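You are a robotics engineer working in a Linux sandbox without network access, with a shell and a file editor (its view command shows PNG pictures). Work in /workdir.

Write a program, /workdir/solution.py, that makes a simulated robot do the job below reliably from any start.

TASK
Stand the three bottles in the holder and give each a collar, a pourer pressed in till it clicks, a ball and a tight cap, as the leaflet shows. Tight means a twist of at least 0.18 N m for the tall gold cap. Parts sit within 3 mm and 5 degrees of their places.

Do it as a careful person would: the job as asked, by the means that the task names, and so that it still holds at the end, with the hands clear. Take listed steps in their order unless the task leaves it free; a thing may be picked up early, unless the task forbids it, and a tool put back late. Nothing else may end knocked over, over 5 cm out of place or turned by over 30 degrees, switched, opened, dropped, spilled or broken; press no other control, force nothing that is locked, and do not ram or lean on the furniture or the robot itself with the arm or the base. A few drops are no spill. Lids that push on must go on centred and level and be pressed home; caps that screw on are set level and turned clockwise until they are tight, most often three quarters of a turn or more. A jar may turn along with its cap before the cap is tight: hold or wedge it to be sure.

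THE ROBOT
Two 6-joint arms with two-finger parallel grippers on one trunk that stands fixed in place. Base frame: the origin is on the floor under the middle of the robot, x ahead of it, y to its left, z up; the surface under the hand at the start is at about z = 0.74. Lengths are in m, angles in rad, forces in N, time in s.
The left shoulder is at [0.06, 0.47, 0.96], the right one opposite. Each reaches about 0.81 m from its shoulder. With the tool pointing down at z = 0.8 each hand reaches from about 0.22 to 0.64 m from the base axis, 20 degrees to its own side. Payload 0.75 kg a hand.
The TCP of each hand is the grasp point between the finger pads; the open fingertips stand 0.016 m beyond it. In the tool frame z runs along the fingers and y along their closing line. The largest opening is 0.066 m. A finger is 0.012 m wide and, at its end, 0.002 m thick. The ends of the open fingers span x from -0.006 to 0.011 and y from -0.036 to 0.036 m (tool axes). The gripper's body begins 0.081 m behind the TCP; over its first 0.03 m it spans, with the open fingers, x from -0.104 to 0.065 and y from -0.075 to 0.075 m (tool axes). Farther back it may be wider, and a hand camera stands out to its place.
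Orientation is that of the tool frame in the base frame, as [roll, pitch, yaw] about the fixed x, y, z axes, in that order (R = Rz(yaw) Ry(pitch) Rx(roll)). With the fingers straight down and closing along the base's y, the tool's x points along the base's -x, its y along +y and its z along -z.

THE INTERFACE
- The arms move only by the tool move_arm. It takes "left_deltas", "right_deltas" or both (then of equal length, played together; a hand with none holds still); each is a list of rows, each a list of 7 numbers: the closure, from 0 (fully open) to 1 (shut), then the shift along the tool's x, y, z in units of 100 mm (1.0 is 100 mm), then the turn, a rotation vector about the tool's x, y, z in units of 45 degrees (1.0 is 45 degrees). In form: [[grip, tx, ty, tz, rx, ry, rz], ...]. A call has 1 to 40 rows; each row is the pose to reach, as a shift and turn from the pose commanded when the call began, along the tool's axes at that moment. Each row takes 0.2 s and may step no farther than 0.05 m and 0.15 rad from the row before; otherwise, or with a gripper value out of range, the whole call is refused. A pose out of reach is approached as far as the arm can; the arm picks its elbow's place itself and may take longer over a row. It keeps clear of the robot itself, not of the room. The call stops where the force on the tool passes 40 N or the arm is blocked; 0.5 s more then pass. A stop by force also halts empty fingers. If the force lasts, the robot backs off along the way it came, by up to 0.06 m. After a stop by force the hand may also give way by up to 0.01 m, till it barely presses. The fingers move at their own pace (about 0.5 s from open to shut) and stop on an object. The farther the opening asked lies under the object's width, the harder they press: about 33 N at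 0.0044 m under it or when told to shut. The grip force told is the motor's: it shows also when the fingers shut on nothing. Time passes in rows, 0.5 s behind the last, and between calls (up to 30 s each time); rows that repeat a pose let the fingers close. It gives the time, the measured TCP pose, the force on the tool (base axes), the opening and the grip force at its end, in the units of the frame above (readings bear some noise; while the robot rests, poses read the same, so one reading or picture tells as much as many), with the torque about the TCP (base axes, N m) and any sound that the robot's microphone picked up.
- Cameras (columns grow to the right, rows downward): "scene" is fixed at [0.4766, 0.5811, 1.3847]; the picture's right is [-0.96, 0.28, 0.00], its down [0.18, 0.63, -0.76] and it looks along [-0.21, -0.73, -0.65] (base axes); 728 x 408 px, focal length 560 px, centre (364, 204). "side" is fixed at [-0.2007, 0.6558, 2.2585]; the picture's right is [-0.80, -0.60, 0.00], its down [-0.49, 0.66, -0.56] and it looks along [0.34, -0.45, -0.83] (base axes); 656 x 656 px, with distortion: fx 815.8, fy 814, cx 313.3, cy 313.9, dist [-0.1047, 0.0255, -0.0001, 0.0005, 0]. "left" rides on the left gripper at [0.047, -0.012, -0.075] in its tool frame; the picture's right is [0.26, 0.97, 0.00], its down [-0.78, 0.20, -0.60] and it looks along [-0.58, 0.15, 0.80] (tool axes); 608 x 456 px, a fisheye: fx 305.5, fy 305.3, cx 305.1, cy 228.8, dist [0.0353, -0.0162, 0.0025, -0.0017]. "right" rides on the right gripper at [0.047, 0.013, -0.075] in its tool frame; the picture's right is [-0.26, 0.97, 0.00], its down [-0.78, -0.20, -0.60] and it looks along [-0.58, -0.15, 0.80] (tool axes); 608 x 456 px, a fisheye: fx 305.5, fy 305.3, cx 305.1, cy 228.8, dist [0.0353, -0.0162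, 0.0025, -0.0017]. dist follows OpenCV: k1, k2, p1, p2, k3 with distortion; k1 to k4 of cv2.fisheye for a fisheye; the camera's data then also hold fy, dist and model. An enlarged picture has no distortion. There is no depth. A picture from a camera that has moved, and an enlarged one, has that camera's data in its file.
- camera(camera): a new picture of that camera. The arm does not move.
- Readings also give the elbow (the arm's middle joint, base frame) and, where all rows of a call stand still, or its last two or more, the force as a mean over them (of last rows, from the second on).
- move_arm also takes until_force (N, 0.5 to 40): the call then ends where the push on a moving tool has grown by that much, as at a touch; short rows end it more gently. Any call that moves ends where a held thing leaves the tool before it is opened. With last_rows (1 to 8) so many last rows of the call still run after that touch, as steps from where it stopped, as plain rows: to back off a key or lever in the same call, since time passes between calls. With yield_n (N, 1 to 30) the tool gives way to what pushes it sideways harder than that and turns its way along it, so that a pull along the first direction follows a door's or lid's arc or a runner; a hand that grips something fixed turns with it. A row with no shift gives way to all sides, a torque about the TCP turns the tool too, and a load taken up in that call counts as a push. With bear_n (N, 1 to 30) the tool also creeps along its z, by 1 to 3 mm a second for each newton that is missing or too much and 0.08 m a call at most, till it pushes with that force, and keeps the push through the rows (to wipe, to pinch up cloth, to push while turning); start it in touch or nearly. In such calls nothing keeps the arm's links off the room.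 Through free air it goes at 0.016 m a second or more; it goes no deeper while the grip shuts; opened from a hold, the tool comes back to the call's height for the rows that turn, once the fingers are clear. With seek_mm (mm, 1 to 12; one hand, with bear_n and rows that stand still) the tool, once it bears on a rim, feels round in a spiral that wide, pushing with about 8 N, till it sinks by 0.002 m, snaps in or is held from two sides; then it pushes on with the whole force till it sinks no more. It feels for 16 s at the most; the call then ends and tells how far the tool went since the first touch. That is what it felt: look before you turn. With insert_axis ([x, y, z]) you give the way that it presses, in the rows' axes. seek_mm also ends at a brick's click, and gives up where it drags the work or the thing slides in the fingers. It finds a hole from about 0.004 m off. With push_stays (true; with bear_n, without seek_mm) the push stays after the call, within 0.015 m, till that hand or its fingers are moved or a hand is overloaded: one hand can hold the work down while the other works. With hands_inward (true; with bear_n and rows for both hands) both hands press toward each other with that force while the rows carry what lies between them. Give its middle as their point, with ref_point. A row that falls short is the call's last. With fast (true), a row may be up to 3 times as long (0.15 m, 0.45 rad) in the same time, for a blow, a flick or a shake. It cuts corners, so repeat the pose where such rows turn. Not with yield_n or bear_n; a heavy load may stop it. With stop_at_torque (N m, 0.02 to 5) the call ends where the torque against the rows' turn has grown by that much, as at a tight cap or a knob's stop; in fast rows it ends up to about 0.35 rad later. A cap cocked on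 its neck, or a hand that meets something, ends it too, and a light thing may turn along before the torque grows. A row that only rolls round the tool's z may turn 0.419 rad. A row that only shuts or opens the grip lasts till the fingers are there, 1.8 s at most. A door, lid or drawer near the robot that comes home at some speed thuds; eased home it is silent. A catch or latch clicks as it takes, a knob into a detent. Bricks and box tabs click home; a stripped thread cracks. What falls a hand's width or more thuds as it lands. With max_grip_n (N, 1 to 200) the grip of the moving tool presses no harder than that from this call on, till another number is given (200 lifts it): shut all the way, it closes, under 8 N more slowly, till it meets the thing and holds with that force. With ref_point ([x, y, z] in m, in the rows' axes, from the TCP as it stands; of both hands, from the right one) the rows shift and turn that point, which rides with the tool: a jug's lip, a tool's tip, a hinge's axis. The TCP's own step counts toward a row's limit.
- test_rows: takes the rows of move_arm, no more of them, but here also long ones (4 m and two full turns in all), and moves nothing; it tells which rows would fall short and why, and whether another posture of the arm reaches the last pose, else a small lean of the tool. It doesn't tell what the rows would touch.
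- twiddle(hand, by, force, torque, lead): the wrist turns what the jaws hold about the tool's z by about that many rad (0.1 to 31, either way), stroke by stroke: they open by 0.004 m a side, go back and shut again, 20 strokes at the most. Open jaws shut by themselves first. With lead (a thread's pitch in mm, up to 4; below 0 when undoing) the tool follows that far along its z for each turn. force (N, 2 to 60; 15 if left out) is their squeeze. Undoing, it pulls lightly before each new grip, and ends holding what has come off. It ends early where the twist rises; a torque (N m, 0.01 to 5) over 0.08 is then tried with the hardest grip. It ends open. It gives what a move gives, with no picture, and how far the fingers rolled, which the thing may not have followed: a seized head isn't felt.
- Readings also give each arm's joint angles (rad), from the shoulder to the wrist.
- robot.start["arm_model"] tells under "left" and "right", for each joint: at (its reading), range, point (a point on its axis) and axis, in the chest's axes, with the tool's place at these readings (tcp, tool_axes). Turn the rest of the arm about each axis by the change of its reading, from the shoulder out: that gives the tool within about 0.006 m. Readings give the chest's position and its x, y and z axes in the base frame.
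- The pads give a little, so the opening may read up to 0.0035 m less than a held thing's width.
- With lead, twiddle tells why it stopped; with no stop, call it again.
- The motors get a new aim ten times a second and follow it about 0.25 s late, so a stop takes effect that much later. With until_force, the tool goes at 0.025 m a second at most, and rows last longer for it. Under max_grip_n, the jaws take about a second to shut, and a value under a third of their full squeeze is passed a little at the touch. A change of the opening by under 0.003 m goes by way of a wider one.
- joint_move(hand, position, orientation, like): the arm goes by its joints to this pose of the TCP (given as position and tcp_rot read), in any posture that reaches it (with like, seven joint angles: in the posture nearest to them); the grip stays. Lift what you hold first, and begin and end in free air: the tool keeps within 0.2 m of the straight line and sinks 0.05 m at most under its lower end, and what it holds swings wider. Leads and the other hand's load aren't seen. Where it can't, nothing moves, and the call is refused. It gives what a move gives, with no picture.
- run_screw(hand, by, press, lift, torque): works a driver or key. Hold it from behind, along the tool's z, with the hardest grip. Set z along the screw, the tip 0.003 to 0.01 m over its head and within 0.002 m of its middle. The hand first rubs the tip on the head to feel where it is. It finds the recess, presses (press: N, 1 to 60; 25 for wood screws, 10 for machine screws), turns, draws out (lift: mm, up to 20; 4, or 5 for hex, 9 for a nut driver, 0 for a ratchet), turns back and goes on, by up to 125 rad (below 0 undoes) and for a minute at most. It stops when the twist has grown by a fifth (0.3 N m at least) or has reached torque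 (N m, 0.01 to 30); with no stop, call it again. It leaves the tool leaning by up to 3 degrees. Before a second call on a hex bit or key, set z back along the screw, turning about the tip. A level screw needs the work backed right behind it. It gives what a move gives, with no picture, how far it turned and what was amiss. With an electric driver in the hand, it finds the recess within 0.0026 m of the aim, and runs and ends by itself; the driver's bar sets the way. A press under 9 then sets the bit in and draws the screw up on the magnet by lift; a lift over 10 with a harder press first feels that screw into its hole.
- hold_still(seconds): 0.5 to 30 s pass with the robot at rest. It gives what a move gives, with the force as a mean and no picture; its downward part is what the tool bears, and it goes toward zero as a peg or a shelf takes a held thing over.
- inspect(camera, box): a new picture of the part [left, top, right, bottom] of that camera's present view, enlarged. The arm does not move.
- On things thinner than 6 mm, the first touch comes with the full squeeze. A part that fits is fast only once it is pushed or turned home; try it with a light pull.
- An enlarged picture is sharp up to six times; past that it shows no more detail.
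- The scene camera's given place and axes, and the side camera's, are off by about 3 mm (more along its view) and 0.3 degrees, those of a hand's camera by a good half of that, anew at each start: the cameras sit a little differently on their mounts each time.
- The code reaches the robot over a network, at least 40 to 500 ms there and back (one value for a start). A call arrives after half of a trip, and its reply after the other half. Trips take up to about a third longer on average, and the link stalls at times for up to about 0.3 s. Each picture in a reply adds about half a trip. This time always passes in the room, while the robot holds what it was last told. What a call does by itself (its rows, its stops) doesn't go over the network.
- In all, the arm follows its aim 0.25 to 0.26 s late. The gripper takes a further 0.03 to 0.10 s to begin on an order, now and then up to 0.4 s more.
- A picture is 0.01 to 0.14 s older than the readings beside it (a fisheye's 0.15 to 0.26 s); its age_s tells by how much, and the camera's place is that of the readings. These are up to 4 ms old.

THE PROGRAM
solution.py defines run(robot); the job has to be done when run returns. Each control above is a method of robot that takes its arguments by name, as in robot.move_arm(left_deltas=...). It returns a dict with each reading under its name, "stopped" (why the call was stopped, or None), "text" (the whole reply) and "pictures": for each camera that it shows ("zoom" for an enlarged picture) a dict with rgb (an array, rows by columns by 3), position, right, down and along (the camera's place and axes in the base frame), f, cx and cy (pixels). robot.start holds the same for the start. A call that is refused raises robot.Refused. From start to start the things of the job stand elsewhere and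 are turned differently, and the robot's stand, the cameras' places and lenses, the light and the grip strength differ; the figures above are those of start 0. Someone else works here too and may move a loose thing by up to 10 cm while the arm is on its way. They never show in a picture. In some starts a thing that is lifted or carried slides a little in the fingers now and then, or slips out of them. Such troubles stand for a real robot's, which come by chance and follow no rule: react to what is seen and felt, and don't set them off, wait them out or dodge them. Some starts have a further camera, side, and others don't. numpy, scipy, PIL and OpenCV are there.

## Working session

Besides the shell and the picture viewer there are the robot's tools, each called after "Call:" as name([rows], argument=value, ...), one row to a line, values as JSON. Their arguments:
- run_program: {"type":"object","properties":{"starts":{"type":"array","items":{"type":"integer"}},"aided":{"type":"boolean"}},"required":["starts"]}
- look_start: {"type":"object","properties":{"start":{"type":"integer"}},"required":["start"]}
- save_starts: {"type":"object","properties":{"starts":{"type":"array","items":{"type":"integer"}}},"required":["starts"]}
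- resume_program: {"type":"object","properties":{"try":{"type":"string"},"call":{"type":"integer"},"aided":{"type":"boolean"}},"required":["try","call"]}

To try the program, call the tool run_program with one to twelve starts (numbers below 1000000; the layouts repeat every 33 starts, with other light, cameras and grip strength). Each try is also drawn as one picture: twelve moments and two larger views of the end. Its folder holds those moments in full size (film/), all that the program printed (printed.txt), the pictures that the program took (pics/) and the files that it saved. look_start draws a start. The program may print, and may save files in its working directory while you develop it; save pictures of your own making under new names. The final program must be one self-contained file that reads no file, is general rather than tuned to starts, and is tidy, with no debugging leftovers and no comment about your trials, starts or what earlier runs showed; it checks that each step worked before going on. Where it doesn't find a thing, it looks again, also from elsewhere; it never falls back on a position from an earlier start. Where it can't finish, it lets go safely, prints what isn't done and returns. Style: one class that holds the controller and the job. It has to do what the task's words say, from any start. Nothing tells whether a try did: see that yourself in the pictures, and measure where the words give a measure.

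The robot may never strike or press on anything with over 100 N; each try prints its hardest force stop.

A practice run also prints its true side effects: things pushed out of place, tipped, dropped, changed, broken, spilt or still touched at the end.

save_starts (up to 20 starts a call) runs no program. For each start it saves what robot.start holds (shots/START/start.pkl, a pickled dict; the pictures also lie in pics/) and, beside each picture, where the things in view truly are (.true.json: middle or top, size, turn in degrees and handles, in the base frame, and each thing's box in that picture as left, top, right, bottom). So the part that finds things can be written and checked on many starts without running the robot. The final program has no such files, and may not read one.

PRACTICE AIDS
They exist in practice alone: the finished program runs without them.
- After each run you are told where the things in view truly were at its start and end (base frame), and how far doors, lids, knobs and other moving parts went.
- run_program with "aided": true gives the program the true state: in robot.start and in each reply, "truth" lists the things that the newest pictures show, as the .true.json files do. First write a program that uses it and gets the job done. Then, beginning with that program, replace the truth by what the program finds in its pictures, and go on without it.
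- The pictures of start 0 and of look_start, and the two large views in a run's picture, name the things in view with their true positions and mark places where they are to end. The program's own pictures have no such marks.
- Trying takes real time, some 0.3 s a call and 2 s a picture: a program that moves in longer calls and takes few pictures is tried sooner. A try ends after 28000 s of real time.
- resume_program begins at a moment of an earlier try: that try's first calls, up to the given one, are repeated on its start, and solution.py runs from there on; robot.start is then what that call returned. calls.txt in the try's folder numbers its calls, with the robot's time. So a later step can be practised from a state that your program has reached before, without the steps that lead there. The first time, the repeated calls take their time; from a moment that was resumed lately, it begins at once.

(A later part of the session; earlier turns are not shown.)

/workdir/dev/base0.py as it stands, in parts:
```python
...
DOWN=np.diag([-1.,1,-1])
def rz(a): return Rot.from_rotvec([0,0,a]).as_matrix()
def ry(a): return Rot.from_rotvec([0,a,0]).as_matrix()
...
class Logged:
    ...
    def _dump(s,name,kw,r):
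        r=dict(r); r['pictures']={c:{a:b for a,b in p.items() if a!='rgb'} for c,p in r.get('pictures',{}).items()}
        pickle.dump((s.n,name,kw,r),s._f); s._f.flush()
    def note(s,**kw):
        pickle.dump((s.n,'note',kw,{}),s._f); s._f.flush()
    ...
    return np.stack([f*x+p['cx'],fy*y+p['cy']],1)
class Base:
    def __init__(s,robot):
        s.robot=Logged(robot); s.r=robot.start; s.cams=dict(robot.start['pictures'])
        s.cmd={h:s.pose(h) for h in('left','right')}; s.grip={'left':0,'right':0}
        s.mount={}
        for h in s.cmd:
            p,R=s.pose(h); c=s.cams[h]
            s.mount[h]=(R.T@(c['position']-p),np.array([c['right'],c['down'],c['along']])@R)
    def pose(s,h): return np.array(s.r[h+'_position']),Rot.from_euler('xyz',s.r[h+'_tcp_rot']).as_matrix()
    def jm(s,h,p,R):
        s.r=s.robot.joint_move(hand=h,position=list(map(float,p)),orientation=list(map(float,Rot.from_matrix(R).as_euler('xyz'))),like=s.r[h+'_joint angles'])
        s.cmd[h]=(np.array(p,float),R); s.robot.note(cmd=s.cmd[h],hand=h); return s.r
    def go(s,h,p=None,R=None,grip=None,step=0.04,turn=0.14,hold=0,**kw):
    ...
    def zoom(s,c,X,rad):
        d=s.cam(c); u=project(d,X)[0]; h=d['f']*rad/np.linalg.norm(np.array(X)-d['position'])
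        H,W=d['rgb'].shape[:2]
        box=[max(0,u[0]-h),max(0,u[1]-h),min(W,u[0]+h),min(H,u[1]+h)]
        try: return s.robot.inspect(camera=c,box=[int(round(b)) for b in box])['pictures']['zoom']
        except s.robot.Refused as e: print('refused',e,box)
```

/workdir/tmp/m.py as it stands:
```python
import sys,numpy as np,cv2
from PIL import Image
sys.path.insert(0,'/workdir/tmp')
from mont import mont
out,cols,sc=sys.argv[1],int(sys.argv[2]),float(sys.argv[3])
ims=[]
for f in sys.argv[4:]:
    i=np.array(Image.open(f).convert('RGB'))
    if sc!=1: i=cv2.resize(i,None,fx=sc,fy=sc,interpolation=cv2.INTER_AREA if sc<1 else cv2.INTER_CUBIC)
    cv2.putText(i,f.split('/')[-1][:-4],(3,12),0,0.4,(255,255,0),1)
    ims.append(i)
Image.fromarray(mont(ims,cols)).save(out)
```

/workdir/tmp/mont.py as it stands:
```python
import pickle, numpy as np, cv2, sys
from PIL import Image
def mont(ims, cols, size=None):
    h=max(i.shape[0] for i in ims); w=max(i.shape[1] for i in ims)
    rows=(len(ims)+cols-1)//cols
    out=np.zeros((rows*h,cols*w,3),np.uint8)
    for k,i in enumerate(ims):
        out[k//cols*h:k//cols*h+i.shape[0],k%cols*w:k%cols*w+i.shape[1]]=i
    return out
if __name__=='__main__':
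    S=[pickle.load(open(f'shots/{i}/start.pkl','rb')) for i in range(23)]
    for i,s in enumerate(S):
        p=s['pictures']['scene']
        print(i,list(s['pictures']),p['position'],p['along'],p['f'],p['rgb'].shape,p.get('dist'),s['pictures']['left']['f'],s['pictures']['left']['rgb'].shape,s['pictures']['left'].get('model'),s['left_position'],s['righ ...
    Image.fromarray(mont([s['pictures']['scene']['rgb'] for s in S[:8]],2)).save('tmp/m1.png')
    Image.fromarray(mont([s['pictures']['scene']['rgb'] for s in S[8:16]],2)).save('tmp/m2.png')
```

View /workdir/tmp/m1.png

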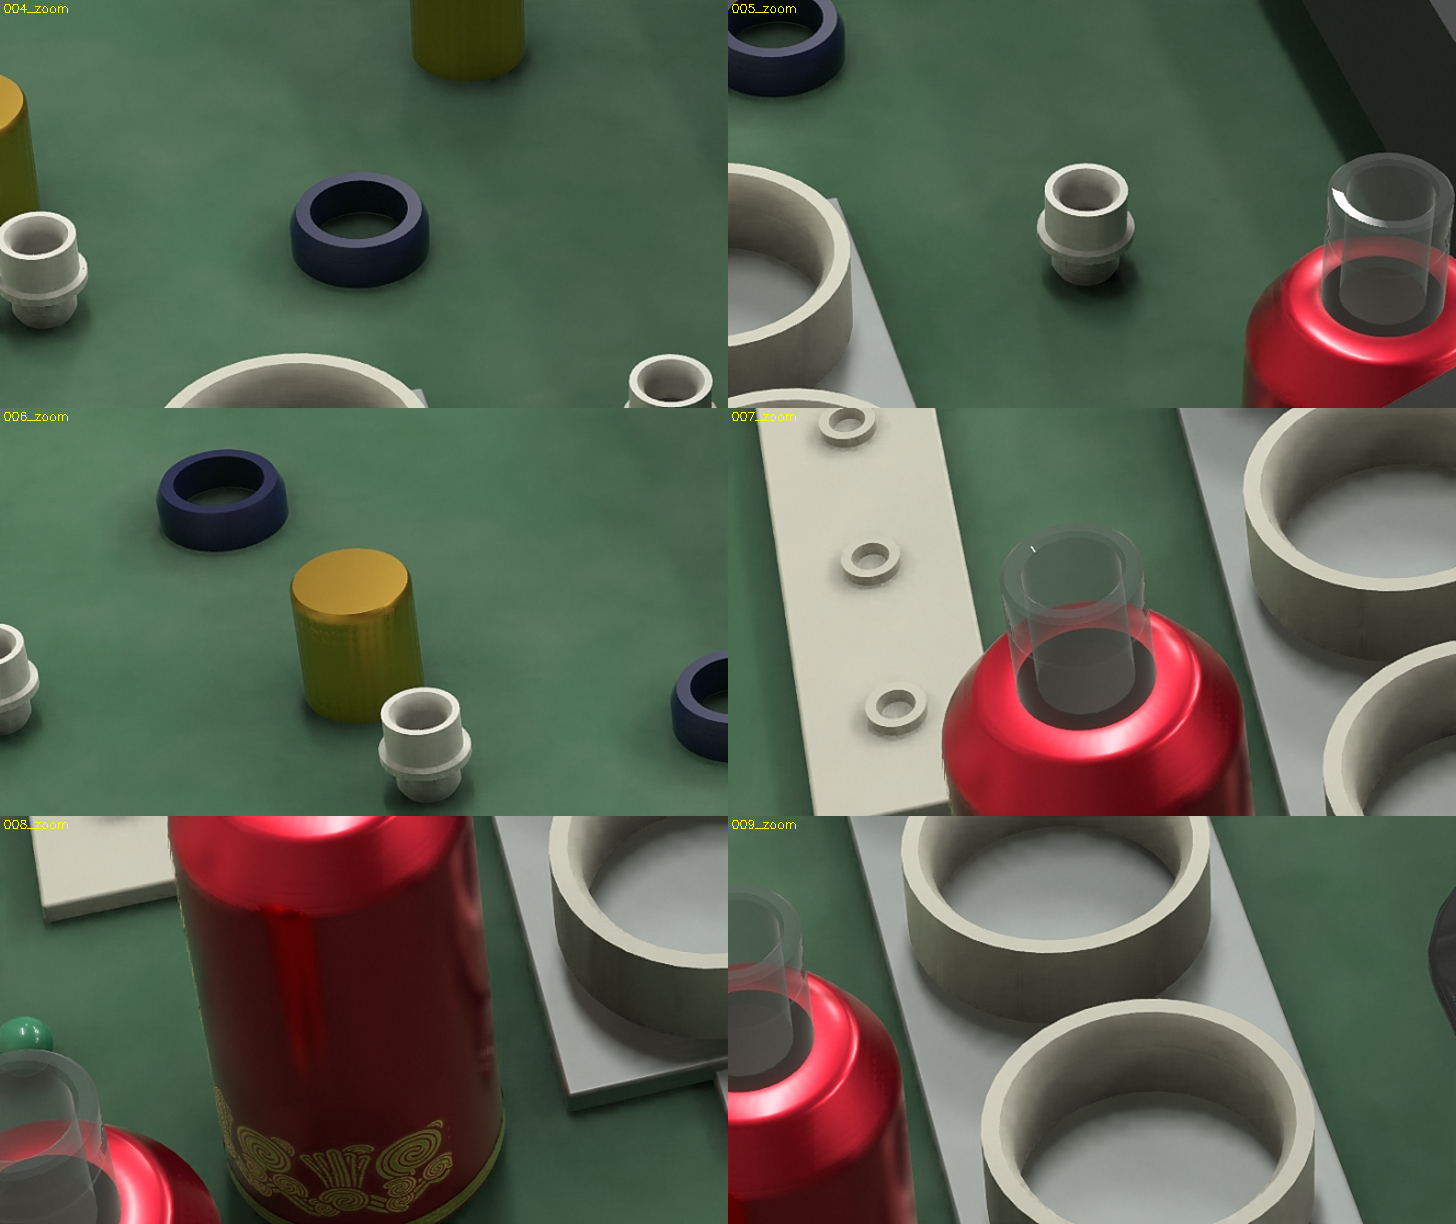

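View /workdir/tmp/m2.png

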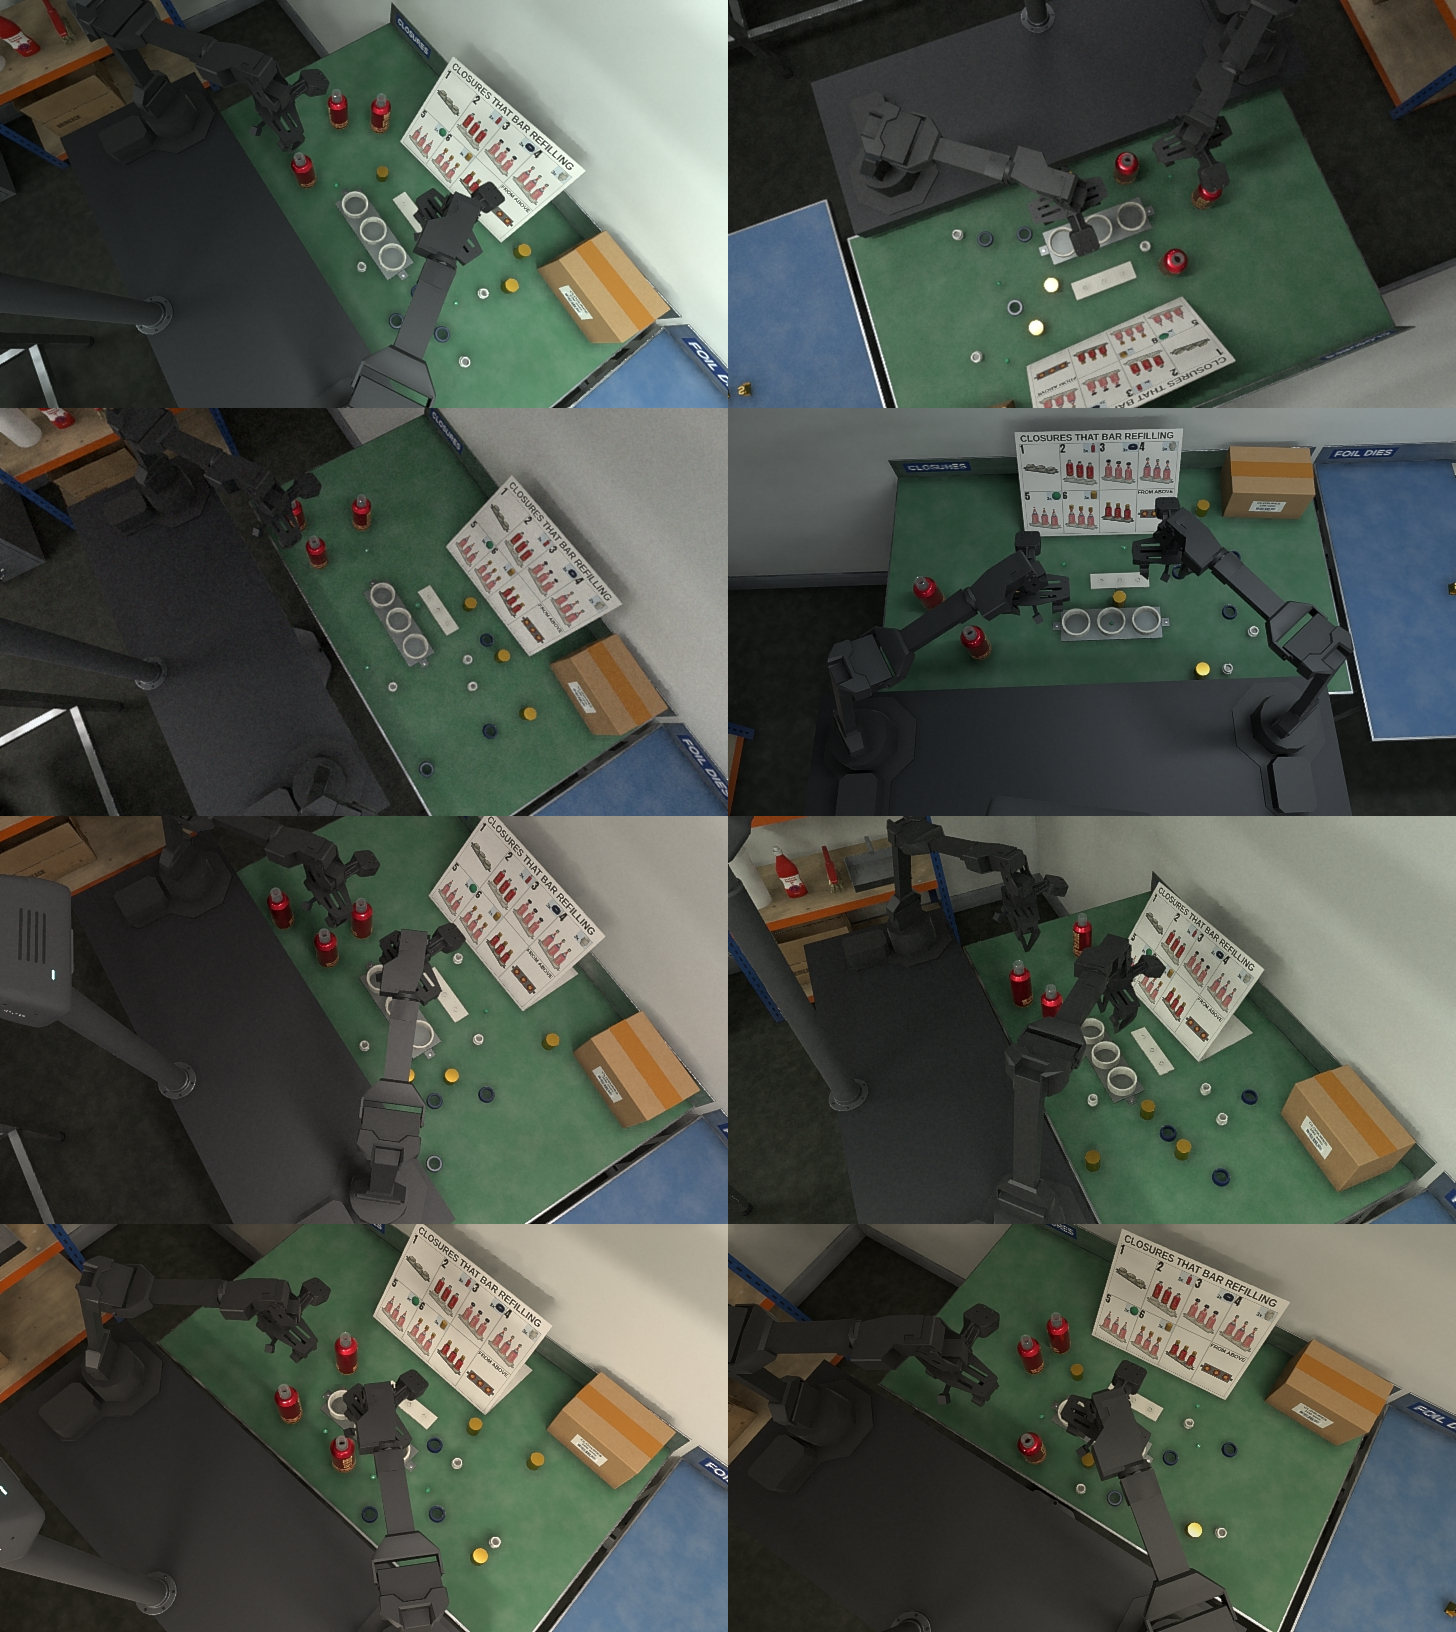

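```bash
cd /workdir/runs/005_start0/pics; python /workdir/tmp/m.py /workdir/tmp/m2.png 3 0.8 015_zoom.png 021_zoom.png 027_zoom.png 033_zoom.png 039_zoom.png 049_zoom.png 014_right.png 038_right.png 048_right.png; sed -n 10,22p ../calls.txt; df -h /workdir | tail -1
```

```text
10 4.8 s inspect
11 7.1 s move_arm
12 8.7 s move_arm
13 8.8 s camera
14 8.9 s inspect
15 10.5 s move_arm
16 11.9 s move_arm
17 13.5 s move_arm
18 13.6 s camera
19 13.7 s inspect
20 15.3 s move_arm
21 17.1 s move_arm
22 18.7 s move_arm
/dev/vda        252G  1.5G   80G   2% /
```

View /workdir/tmp/m2.png

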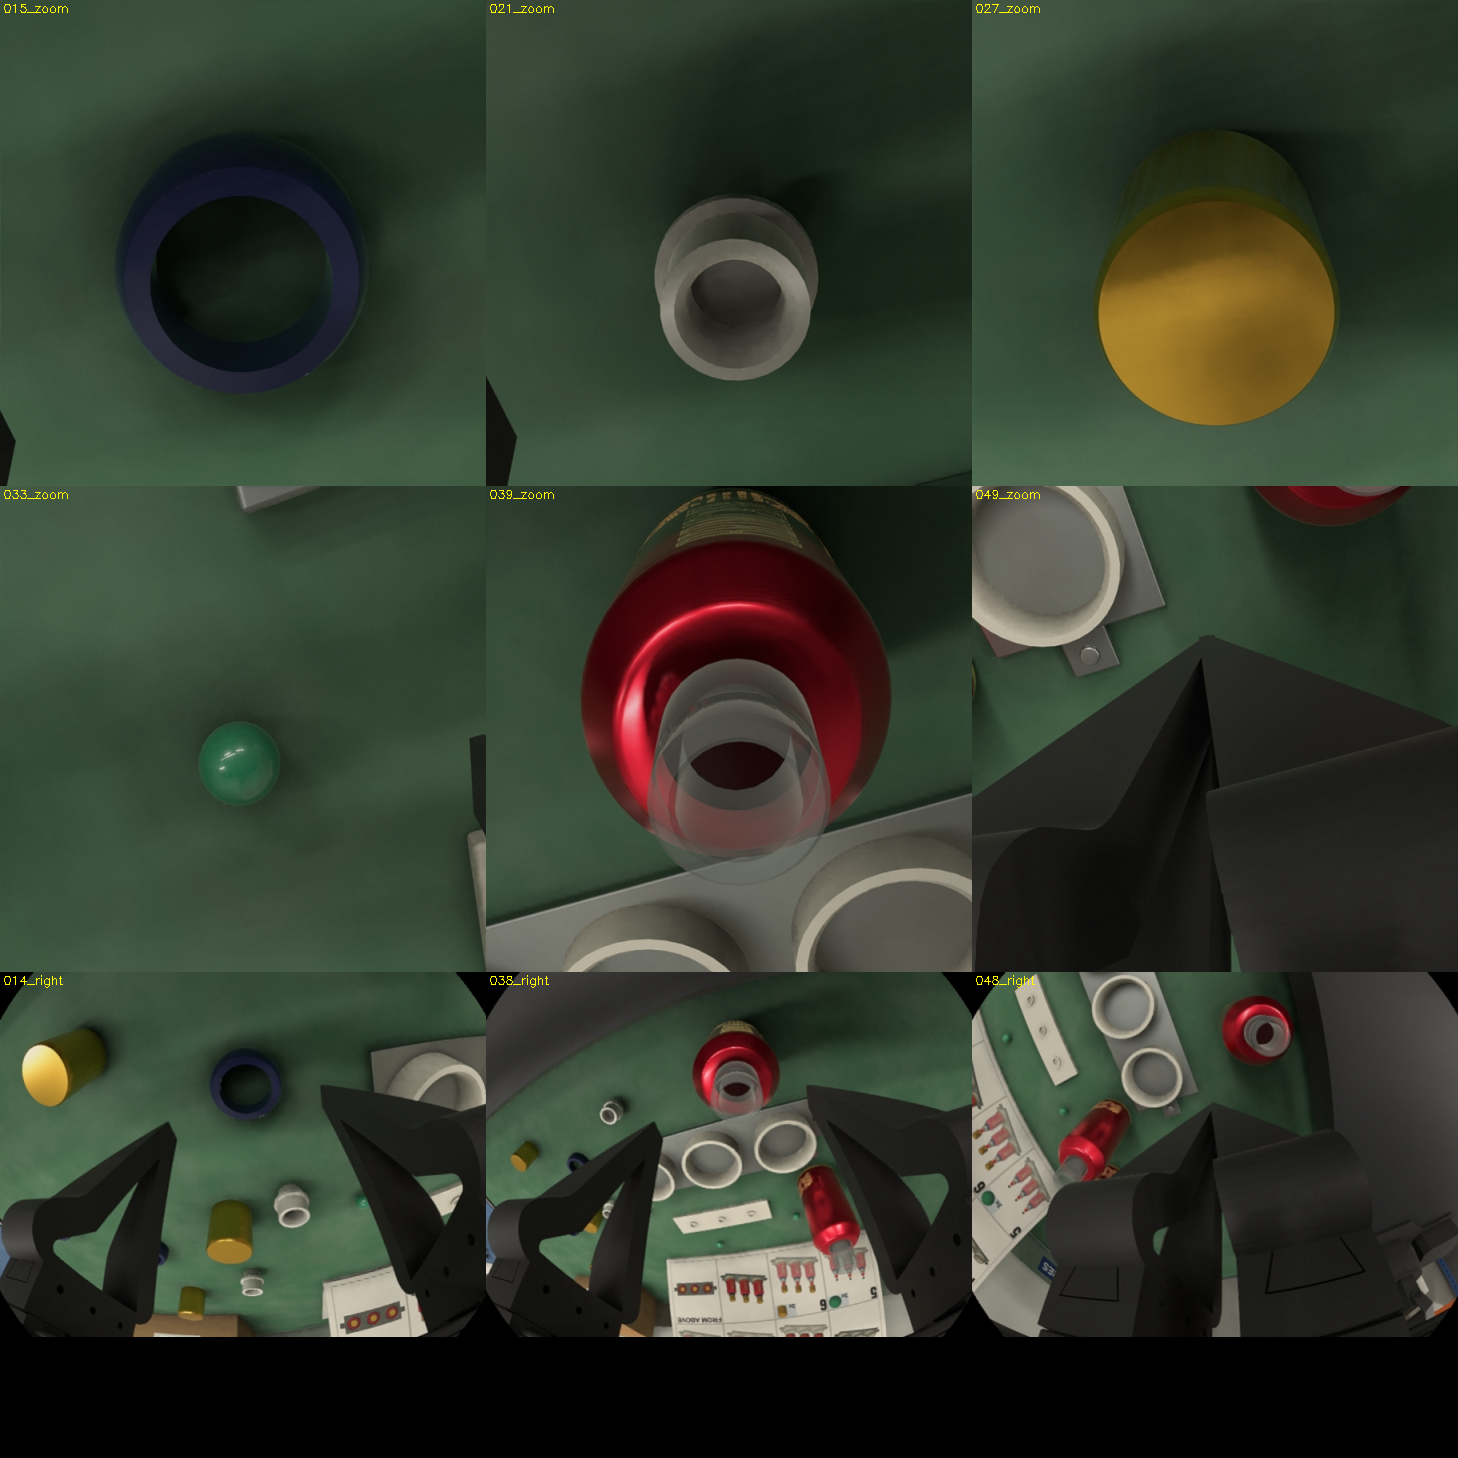

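```bash
cd /workdir; python - <<'E'
s=open('dev/base0.py').read()
s=s.replace("""r=dict(r); r['pictures']={c:{a:b for a,b in p.items() if a!='rgb'} for c,p in r.get('pictures',{}).items()}""","""r=dict(r); r['pictures']={c:{a:(b if a!='rgb' else cv2.imencode('.png',b,[cv2.IMWRITE_PNG_COMPRESSION,1])[1]) for a,b in p.items()} for c,p in r.get('pictures',{}).items()}""")
s=s.replace("class Base:","""L1,L2,L3,A0=0.305853,0.3,0.1998,0.195953
def fk(h,q):
    s=1 if h=='right' else -1
    B=rz(s*q[0]); F=B@ry(q[1]+q[2]); R=F@rz(s*q[3])@ry(q[4])@rz(s*q[5])
    return np.array([0.06,-0.47*s,0.96])+(B@ry(q[1]+A0))[:,2]*L1+F[:,2]*L2+R[:,2]*L3,R
def ik(h,p,R):
    s=1 if h=='right' else -1
    w=np.array(p)-R[:,2]*L3-[0.06,-0.47*s,0.96]; d=np.linalg.norm(w)
    c=(d*d-L1*L1-L2*L2)/(2*L1*L2)
    if abs(c)>1: return None
    b=np.arccos(c); a=np.arctan2(np.hypot(w[0],w[1]),w[2])-np.arctan2(L2*np.sin(b),L1+L2*c); y=np.arctan2(w[1],w[0])
    M=(rz(y)@ry(a+b)).T@R
    return np.array([s*y,a-A0,b+A0,s*np.arctan2(M[1,2],M[0,2]),np.arccos(M[2,2]),s*np.arctan2(M[2,1],-M[2,0])])
def pose_of(r,h): return np.array(r[h+'_position']),Rot.from_euler('xyz',r[h+'_tcp_rot']).as_matrix()
def load(run):
    import glob
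    d=sorted(glob.glob('/workdir/runs/%s*'%run))[0]; f=open(d+'/log.pkl','rb'); out=[]
    while 1:
        try: out.append(pickle.load(f))
        except Exception: break
    return out
def pic_of(r,name=None):
    p=dict(r['pictures'][name] if name else list(r['pictures'].values())[0])
    if p['rgb'].ndim<3: p['rgb']=cv2.imdecode(p['rgb'],1)
    return p
class Base:""")
open('dev/base0.py','w').write(s)
E
cat dev/base0.py - > solution.py <<'E'
def run(robot):
    b=Base(robot); rng=np.random.default_rng(1)
    park={'left':[0.3,0.47,1.08],'right':[0.3,-0.55,1.08]}
    for h in park: b.jm(h,park[h],DOWN)
    b.robot.camera(camera='scene'); b.zoom('scene',[0.365,-0.1,0.76],0.12)
    for h in ('right','left'):
        s=1 if h=='right' else -1
        for P in ([0.36,-0.1*s,1.0],[0.33,-0.3*s,0.98]):
            b.jm(h,P,DOWN); q0=ik(h,P,DOWN)
            b.robot.note(phase='loop')
            seq=list(range(1,9))+list(range(7,-9,-1))+list(range(-7,3))
            if h=='left': seq=seq[1::2]
            for i,k in enumerate(seq):
                b.go(h,*fk(h,q0+k*np.array([0.003,0.003,0.005,0.003,0.003,0.002])))
                if i%4==3 and h=='right' and P[0]==0.36: b.robot.camera(camera=h)
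            b.r=b.robot.hold_still(seconds=3); b.robot.note(cmd=b.cmd[h],hand=h)
        b.robot.note(phase='random')
        n=0
        while n<(30 if h=='right' else 16):
            az=rng.uniform(-0.1,1.15); rr=rng.uniform(0.28,0.66); z=rng.uniform(0.84 if h=='right' and az<0.8 and rr<0.45 else 0.97,1.03)
            p=np.array([0.06+rr*np.cos(az),s*(-0.47+rr*np.sin(az)),z])
            if p[0]>0.45: continue
            tilt=0 if rr<0.5 else rng.uniform(0,0.9)
            R=rz(s*az+(rng.uniform(-1.6,1.6) if tilt==0 else rng.uniform(-.5,.5)))@ry(np.pi-tilt)
            q=ik(h,p,R)
            if q is None or q[2]<0.5: continue
            if b.cmd[h][0][2]<0.96: b.go(h,[*b.cmd[h][0][:2],0.97])
            b.go(h,[p[0],p[1],max(z,0.97)],R)
            if z<0.97: b.go(h,p)
            b.robot.camera(camera=h); n+=1
        if b.cmd[h][0][2]<0.96: b.go(h,[*b.cmd[h][0][:2],0.97])
        b.go(h,park[h],DOWN)
    print('done')
E
```

```text
(no output)
```

Call:
run_program(starts=[5,0], aided=true)

```text
start 5: the program ran to its end; ended at 282 s after 226 calls; force stops 0; side effects: none; picture: runs/006_start5/film.png
truly, at the start (base frame, m): small red bottle middle [0.502, 0.348, 0.815], turned 75.0 degrees; neck collar middle [0.393, -0.371, 0.746], turned 26.0 degrees; valve ball middle [0.533, 0.065, 0.746], turned 78.0 degrees; small red bottle middle [0.307, 0.342, 0.815], turned -33.0 degrees; neck collar middle [0.248, -0.111, 0.746], turned -162.0 degrees; valve ball middle [0.492, -0.348, 0.746], turned 97.0 degrees; small red bottle middle [0.471, 0.078, 0.815], turned -9.0 degrees; neck collar middle [0.359, -0.269, 0.746], turned 159.0 degrees; valve ball middle [0.266, -0.002, 0.746], turned -147.0 degrees; pourer middle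 [0.54, -0.247, 0.753], turned 1.0 degrees; tall gold cap middle [0.291, -0.441, 0.759], turned 108.0 degrees; pourer middle [0.309, -0.36, 0.753], turned -81.0 degrees; tall gold cap middle [0.441, -0.269, 0.759], turned 77.0 degrees; pourer middle [0.289, -0.196, 0.753], turned 92.0 degrees; tall gold cap middle [0.236, -0.21, 0.759], turned -167.0 degrees; ball rest middle [0.485, -0.08, 0.744], turned -90.0 degrees
truly, at the end (base frame, m): small red bottle middle [0.502, 0.348, 0.815], turned 75.0 degrees; neck collar middle [0.393, -0.371, 0.746], turned 26.0 degrees; valve ball middle [0.533, 0.065, 0.746], turned 78.0 degrees; small red bottle middle [0.307, 0.342, 0.815], turned -33.0 degrees; neck collar middle [0.248, -0.111, 0.746], turned -162.0 degrees; valve ball middle [0.492, -0.348, 0.746], turned 97.0 degrees; small red bottle middle [0.471, 0.078, 0.815], turned -9.0 degrees; neck collar middle [0.359, -0.269, 0.746], turned 159.0 degrees; valve ball middle [0.266, -0.002, 0.746], turned -147.0 degrees; pourer middle [0.54, -0.247, 0.753], turned 1.0 degrees; tall gold cap middle [0.291, -0.441, 0.759], turned 108.0 degrees; pourer middle [0.309, -0.36, 0.753], turned -81.0 degrees; tall gold cap middle [0.441, -0.269, 0.759], turned 77.0 degrees; pourer middle [0.289, -0.196, 0.753], turned 92.0 degrees; tall gold cap middle [0.236, -0.21, 0.759], turned -167.0 degrees
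done

start 0: the program ran to its end; ended at 244 s after 226 calls; force stops 0; side effects: none; picture: runs/006_start0/film.png
truly, at the start (base frame, m): small red bottle middle [0.509, 0.172, 0.815], turned -25.0 degrees; neck collar middle [0.317, -0.258, 0.746], turned -42.0 degrees; valve ball middle [0.437, -0.194, 0.746], turned -162.0 degrees; small red bottle middle [0.238, 0.017, 0.815], turned -108.0 degrees; neck collar middle [0.39, -0.504, 0.746], turned -143.0 degrees; valve ball middle [0.515, 0.039, 0.746], turned 129.0 degrees; small red bottle middle [0.447, 0.079, 0.815], turned 71.0 degrees; neck collar middle [0.45, -0.406, 0.746], turned 27.0 degrees; valve ball middle [0.553, -0.107, 0.746], turned -100.0 degrees; pourer middle [0.257, -0.144, 0.753], turned 143.0 degrees; tall gold cap middle [0.565, -0.413, 0.759], turned 127.0 degrees; pourer middle [0.525, -0.317, 0.753], turned -3.0 degrees; tall gold cap middle [0.42, -0.304, 0.759], turned -87.0 degrees; pourer middle [0.409, -0.252, 0.753], turned -12.0 degrees; tall gold cap middle [0.263, -0.347, 0.759], turned 118.0 degrees; ball rest middle [0.485, -0.08, 0.744], turned -90.0 degrees
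truly, at the end (base frame, m): small red bottle middle [0.509, 0.172, 0.815], turned -25.0 degrees; neck collar middle [0.317, -0.258, 0.746], turned -42.0 degrees; valve ball middle [0.437, -0.194, 0.746], turned -162.0 degrees; small red bottle middle [0.238, 0.017, 0.815], turned -108.0 degrees; neck collar middle [0.39, -0.504, 0.746], turned -143.0 degrees; valve ball middle [0.515, 0.039, 0.746], turned 129.0 degrees; small red bottle middle [0.447, 0.079, 0.815], turned 71.0 degrees; neck collar middle [0.45, -0.406, 0.746], turned 27.0 degrees; valve ball middle [0.553, -0.107, 0.746], turned -100.0 degrees; pourer middle [0.257, -0.144, 0.753], turned 143.0 degrees; tall gold cap middle [0.565, -0.413, 0.759], turned 127.0 degrees; pourer middle [0.525, -0.317, 0.753], turned -3.0 degrees; tall gold cap middle [0.42, -0.304, 0.759], turned -87.0 degrees; pourer middle [0.409, -0.252, 0.753], turned -12.0 degrees; tall gold cap middle [0.263, -0.347, 0.759], turned 118.0 degrees
done
```

```bash
cd /workdir; ls -la --time-style=full-iso runs/*/log.pkl runs/*/solution.py
```

```text
-rw-r--r-- 1 agent agent     1347 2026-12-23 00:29:21.091419549 +0000 runs/004_start5/solution.py
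-rw-r--r-- 1 agent agent   159964 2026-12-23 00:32:27.231084156 +0000 runs/005_start0/log.pkl
-rw-r--r-- 1 agent agent     5155 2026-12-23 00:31:15.376848092 +0000 runs/005_start0/solution.py
-rw-r--r-- 1 agent agent 22047539 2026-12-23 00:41:32.833192081 +0000 runs/006_start0/log.pkl
-rw-r--r-- 1 agent agent     6803 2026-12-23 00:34:29.780696560 +0000 runs/006_start0/solution.py
-rw-r--r-- 1 agent agent 23429995 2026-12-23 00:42:00.687471594 +0000 runs/006_start5/log.pkl
-rw-r--r-- 1 agent agent     6803 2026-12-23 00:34:28.591622860 +0000 runs/006_start5/solution.py
```

```bash
cd /workdir; cat > tmp/fr.py <<'E'
import sys; sys.path.insert(0,'dev')
from base0 import *
def series(run):
    L=load(run); out=[]; ph=None; k=0
    for n,name,kw,r in L:
        if name=='note':
            if 'phase' in kw: ph=kw['phase']; k+=1
            elif 'cmd' in kw:
                h=kw['hand']; qc=ik(h,*kw['cmd']); q=ik(h,*pose_of(last,h))
                out.append((k,ph,h,qc,q,np.delete(last[h+'_joint angles'],2),last))
        elif 'time' in r: last=r
    return out
if __name__=='__main__':
    img=np.full((4*240,6*240,3),255,np.uint8)
    for run,col in(('006_start5',(255,0,0)),('006_start0',(0,0,255))):
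        S=series(run)
        for row,k in enumerate((1,2,4,5)):
            A=[s for s in S if s[0]==k]
            A=A[:35 if k<3 else 18]
            qc=np.array([a[3] for a in A]); q=np.array([a[4] for a in A]); c=(qc.max(0)+qc.min(0))/2
            print(run,k,'ik-read',np.round((q-np.array([a[5] for a in A])).mean(0)*1e3,1),'emin',np.round((qc-q).min(0)*1e3,1),'emax',np.round((qc-q).max(0)*1e3,1),'hold',np.round((q[-1]-q[-2])*1e3,1))
            for j in range(6):
                o=np.array([j*240+120,row*240+120])
                cv2.line(img,tuple(o+[-110,0]),tuple(o+[110,0]),(200,200,200)); cv2.line(img,tuple(o+[0,-110]),tuple(o+[0,110]),(200,200,200))
                sc=4000 if j!=2 else 2000
                P=(o+np.stack([(qc[:,j]-c[j])*sc,-(q[:,j]-c[j])*sc],1)).astype(np.int32)
                cv2.polylines(img,[P],False,col,1,cv2.LINE_AA)
                for p in P: cv2.circle(img,tuple(map(int,p)),2,col,-1)
    cv2.imwrite('tmp/m1.png',img)
E
python tmp/fr.py
```

```text
006_start5 1 ik-read [ 0.1 -0.5  0.1 -0.5 -0.4  0.9] emin [ -3.7 -41.9 -19.1  -4.8  -6.5  -3.2] emax [ 4.2 -3.7  4.3  4.7  9.3  3.7] hold [-0.1  2.5  0.4  2.6  1.8 -0.3]
006_start5 2 ik-read [ 0.2 -0.1 -0.2 -0.7 -0.5  1. ] emin [ -3.5 -30.3 -18.3  -3.2  -7.8  -3.5] emax [ 4.   0.4  3.7  4.9 10.1  6.1] hold [0.9 0.7 2.4 0.5 1.3 0.7]
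006_start5 4 ik-read [ 0.4 -0.4  0.2 -0.5 -0.7  1. ] emin [ -3.6 -47.3 -15.   -6.7 -11.6  -3.9] emax [ 3.3 -3.5  4.9  5.9  9.1  1. ] hold [ 0.6 -0.8  3.3 -0.4 -0.4  0.6]
006_start5 5 ik-read [-0.1 -0.3  0.2 -0.4 -0.6  0.8] emin [ -6.2 -32.8 -14.2  -5.1  -9.   -8.6] emax [ 4.  -0.9  2.5  5.4  7.8  4.5] hold [ 0.8  0.4  3.1 -0.1  0.1 -0.4]
006_start0 1 ik-read [ 0.2 -0.1  0.1 -0.7 -0.2  0.8] emin [ -4.5 -44.9 -19.7  -6.4  -8.7  -5.2] emax [ 3.5 -4.   6.2  7.1  5.6  3.9] hold [-0.1  2.3 -1.9  1.9  3.7 -0.3]
006_start0 2 ik-read [ 0.3 -0.  -0.  -0.1 -0.3  1.1] emin [ -6.2 -35.6 -16.4  -7.2  -7.1  -7. ] emax [ 4.4 -2.5  4.1  4.3  7.1  7. ] hold [ 1.5  1.7  2.  -1.3  1.8  1.8]
006_start0 4 ik-read [ 0.  -0.1  0.1 -0.8 -0.3  0.9] emin [ -5.4 -44.6 -16.4  -5.7 -10.5  -3.7] emax [ 6.2 -0.8 12.1  5.3  7.1  7.9] hold [0.4 1.7 0.7 0.5 1.8 0.3]
006_start0 5 ik-read [-0.1 -0.2  0.3 -0.4 -0.8  0.9] emin [ -4.2 -31.  -17.   -5.4  -9.   -5.4] emax [6.6 0.7 8.8 4.1 6.8 8.8] hold [ 1.2 -0.7  5.  -0.1 -0.7  0.2]
```

View /workdir/tmp/m1.png

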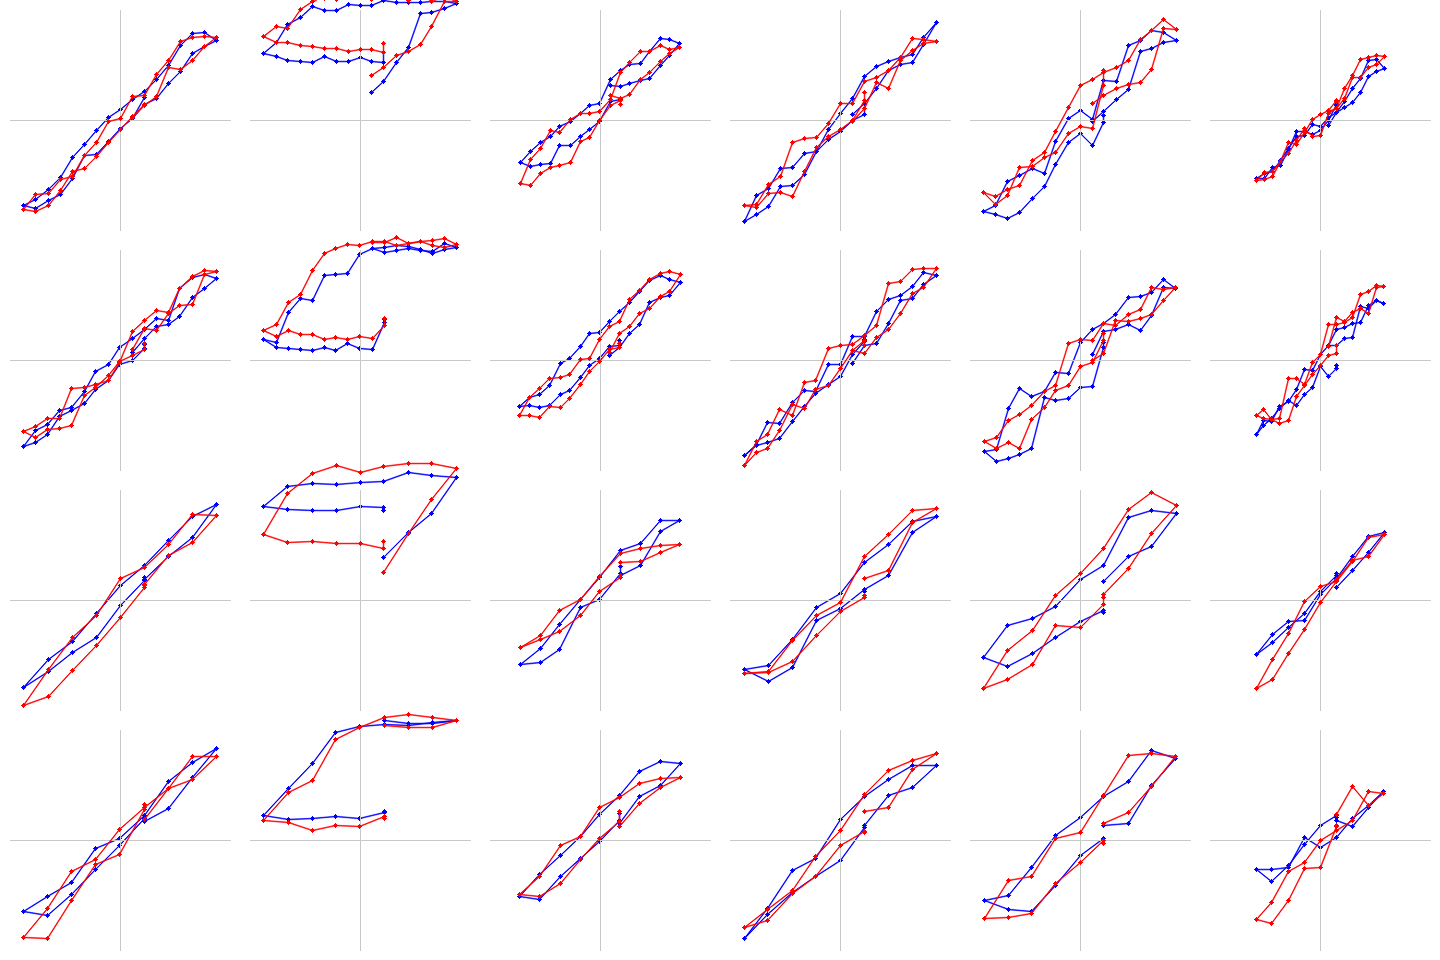

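```bash
cd /workdir; cat > tmp/fr2.py <<'E'
from fr import *
S=series('006_start0')
A=[s for s in S if s[0]==1][:36]
np.set_printoptions(precision=1,formatter={'float':lambda x:'%6.1f'%x})
for a in A[:36]: print(a[6]['time'],(a[4]-A[0][3])*1e3,(a[3]-a[4])*1e3,(a[4]-a[5])*1e3,np.array(a[6]['right_contact_force']))
print()
A=[s for s in S if s[0]==3]
for p,a in zip(A[:14],A[1:15]): print(a[6]['time'],(a[3]-p[3])*1e3,(a[3]-a[4])*1e3,np.array(a[6]['right_contact_force']))
E
cd /workdir; PYTHONPATH=tmp python tmp/fr2.py
```

```text
Traceback (most recent call last):
  File "/workdir/tmp/fr2.py", line 1, in <module>
    from fr import *
  File "/workdir/tmp/fr.py", line 2, in <module>
    from base0 import *
  File "/workdir/dev/base0.py", line 1, in <module>
    import numpy as np, pickle, os, sys, time, cv2
ModuleNotFoundError: No module named 'cv2'
```

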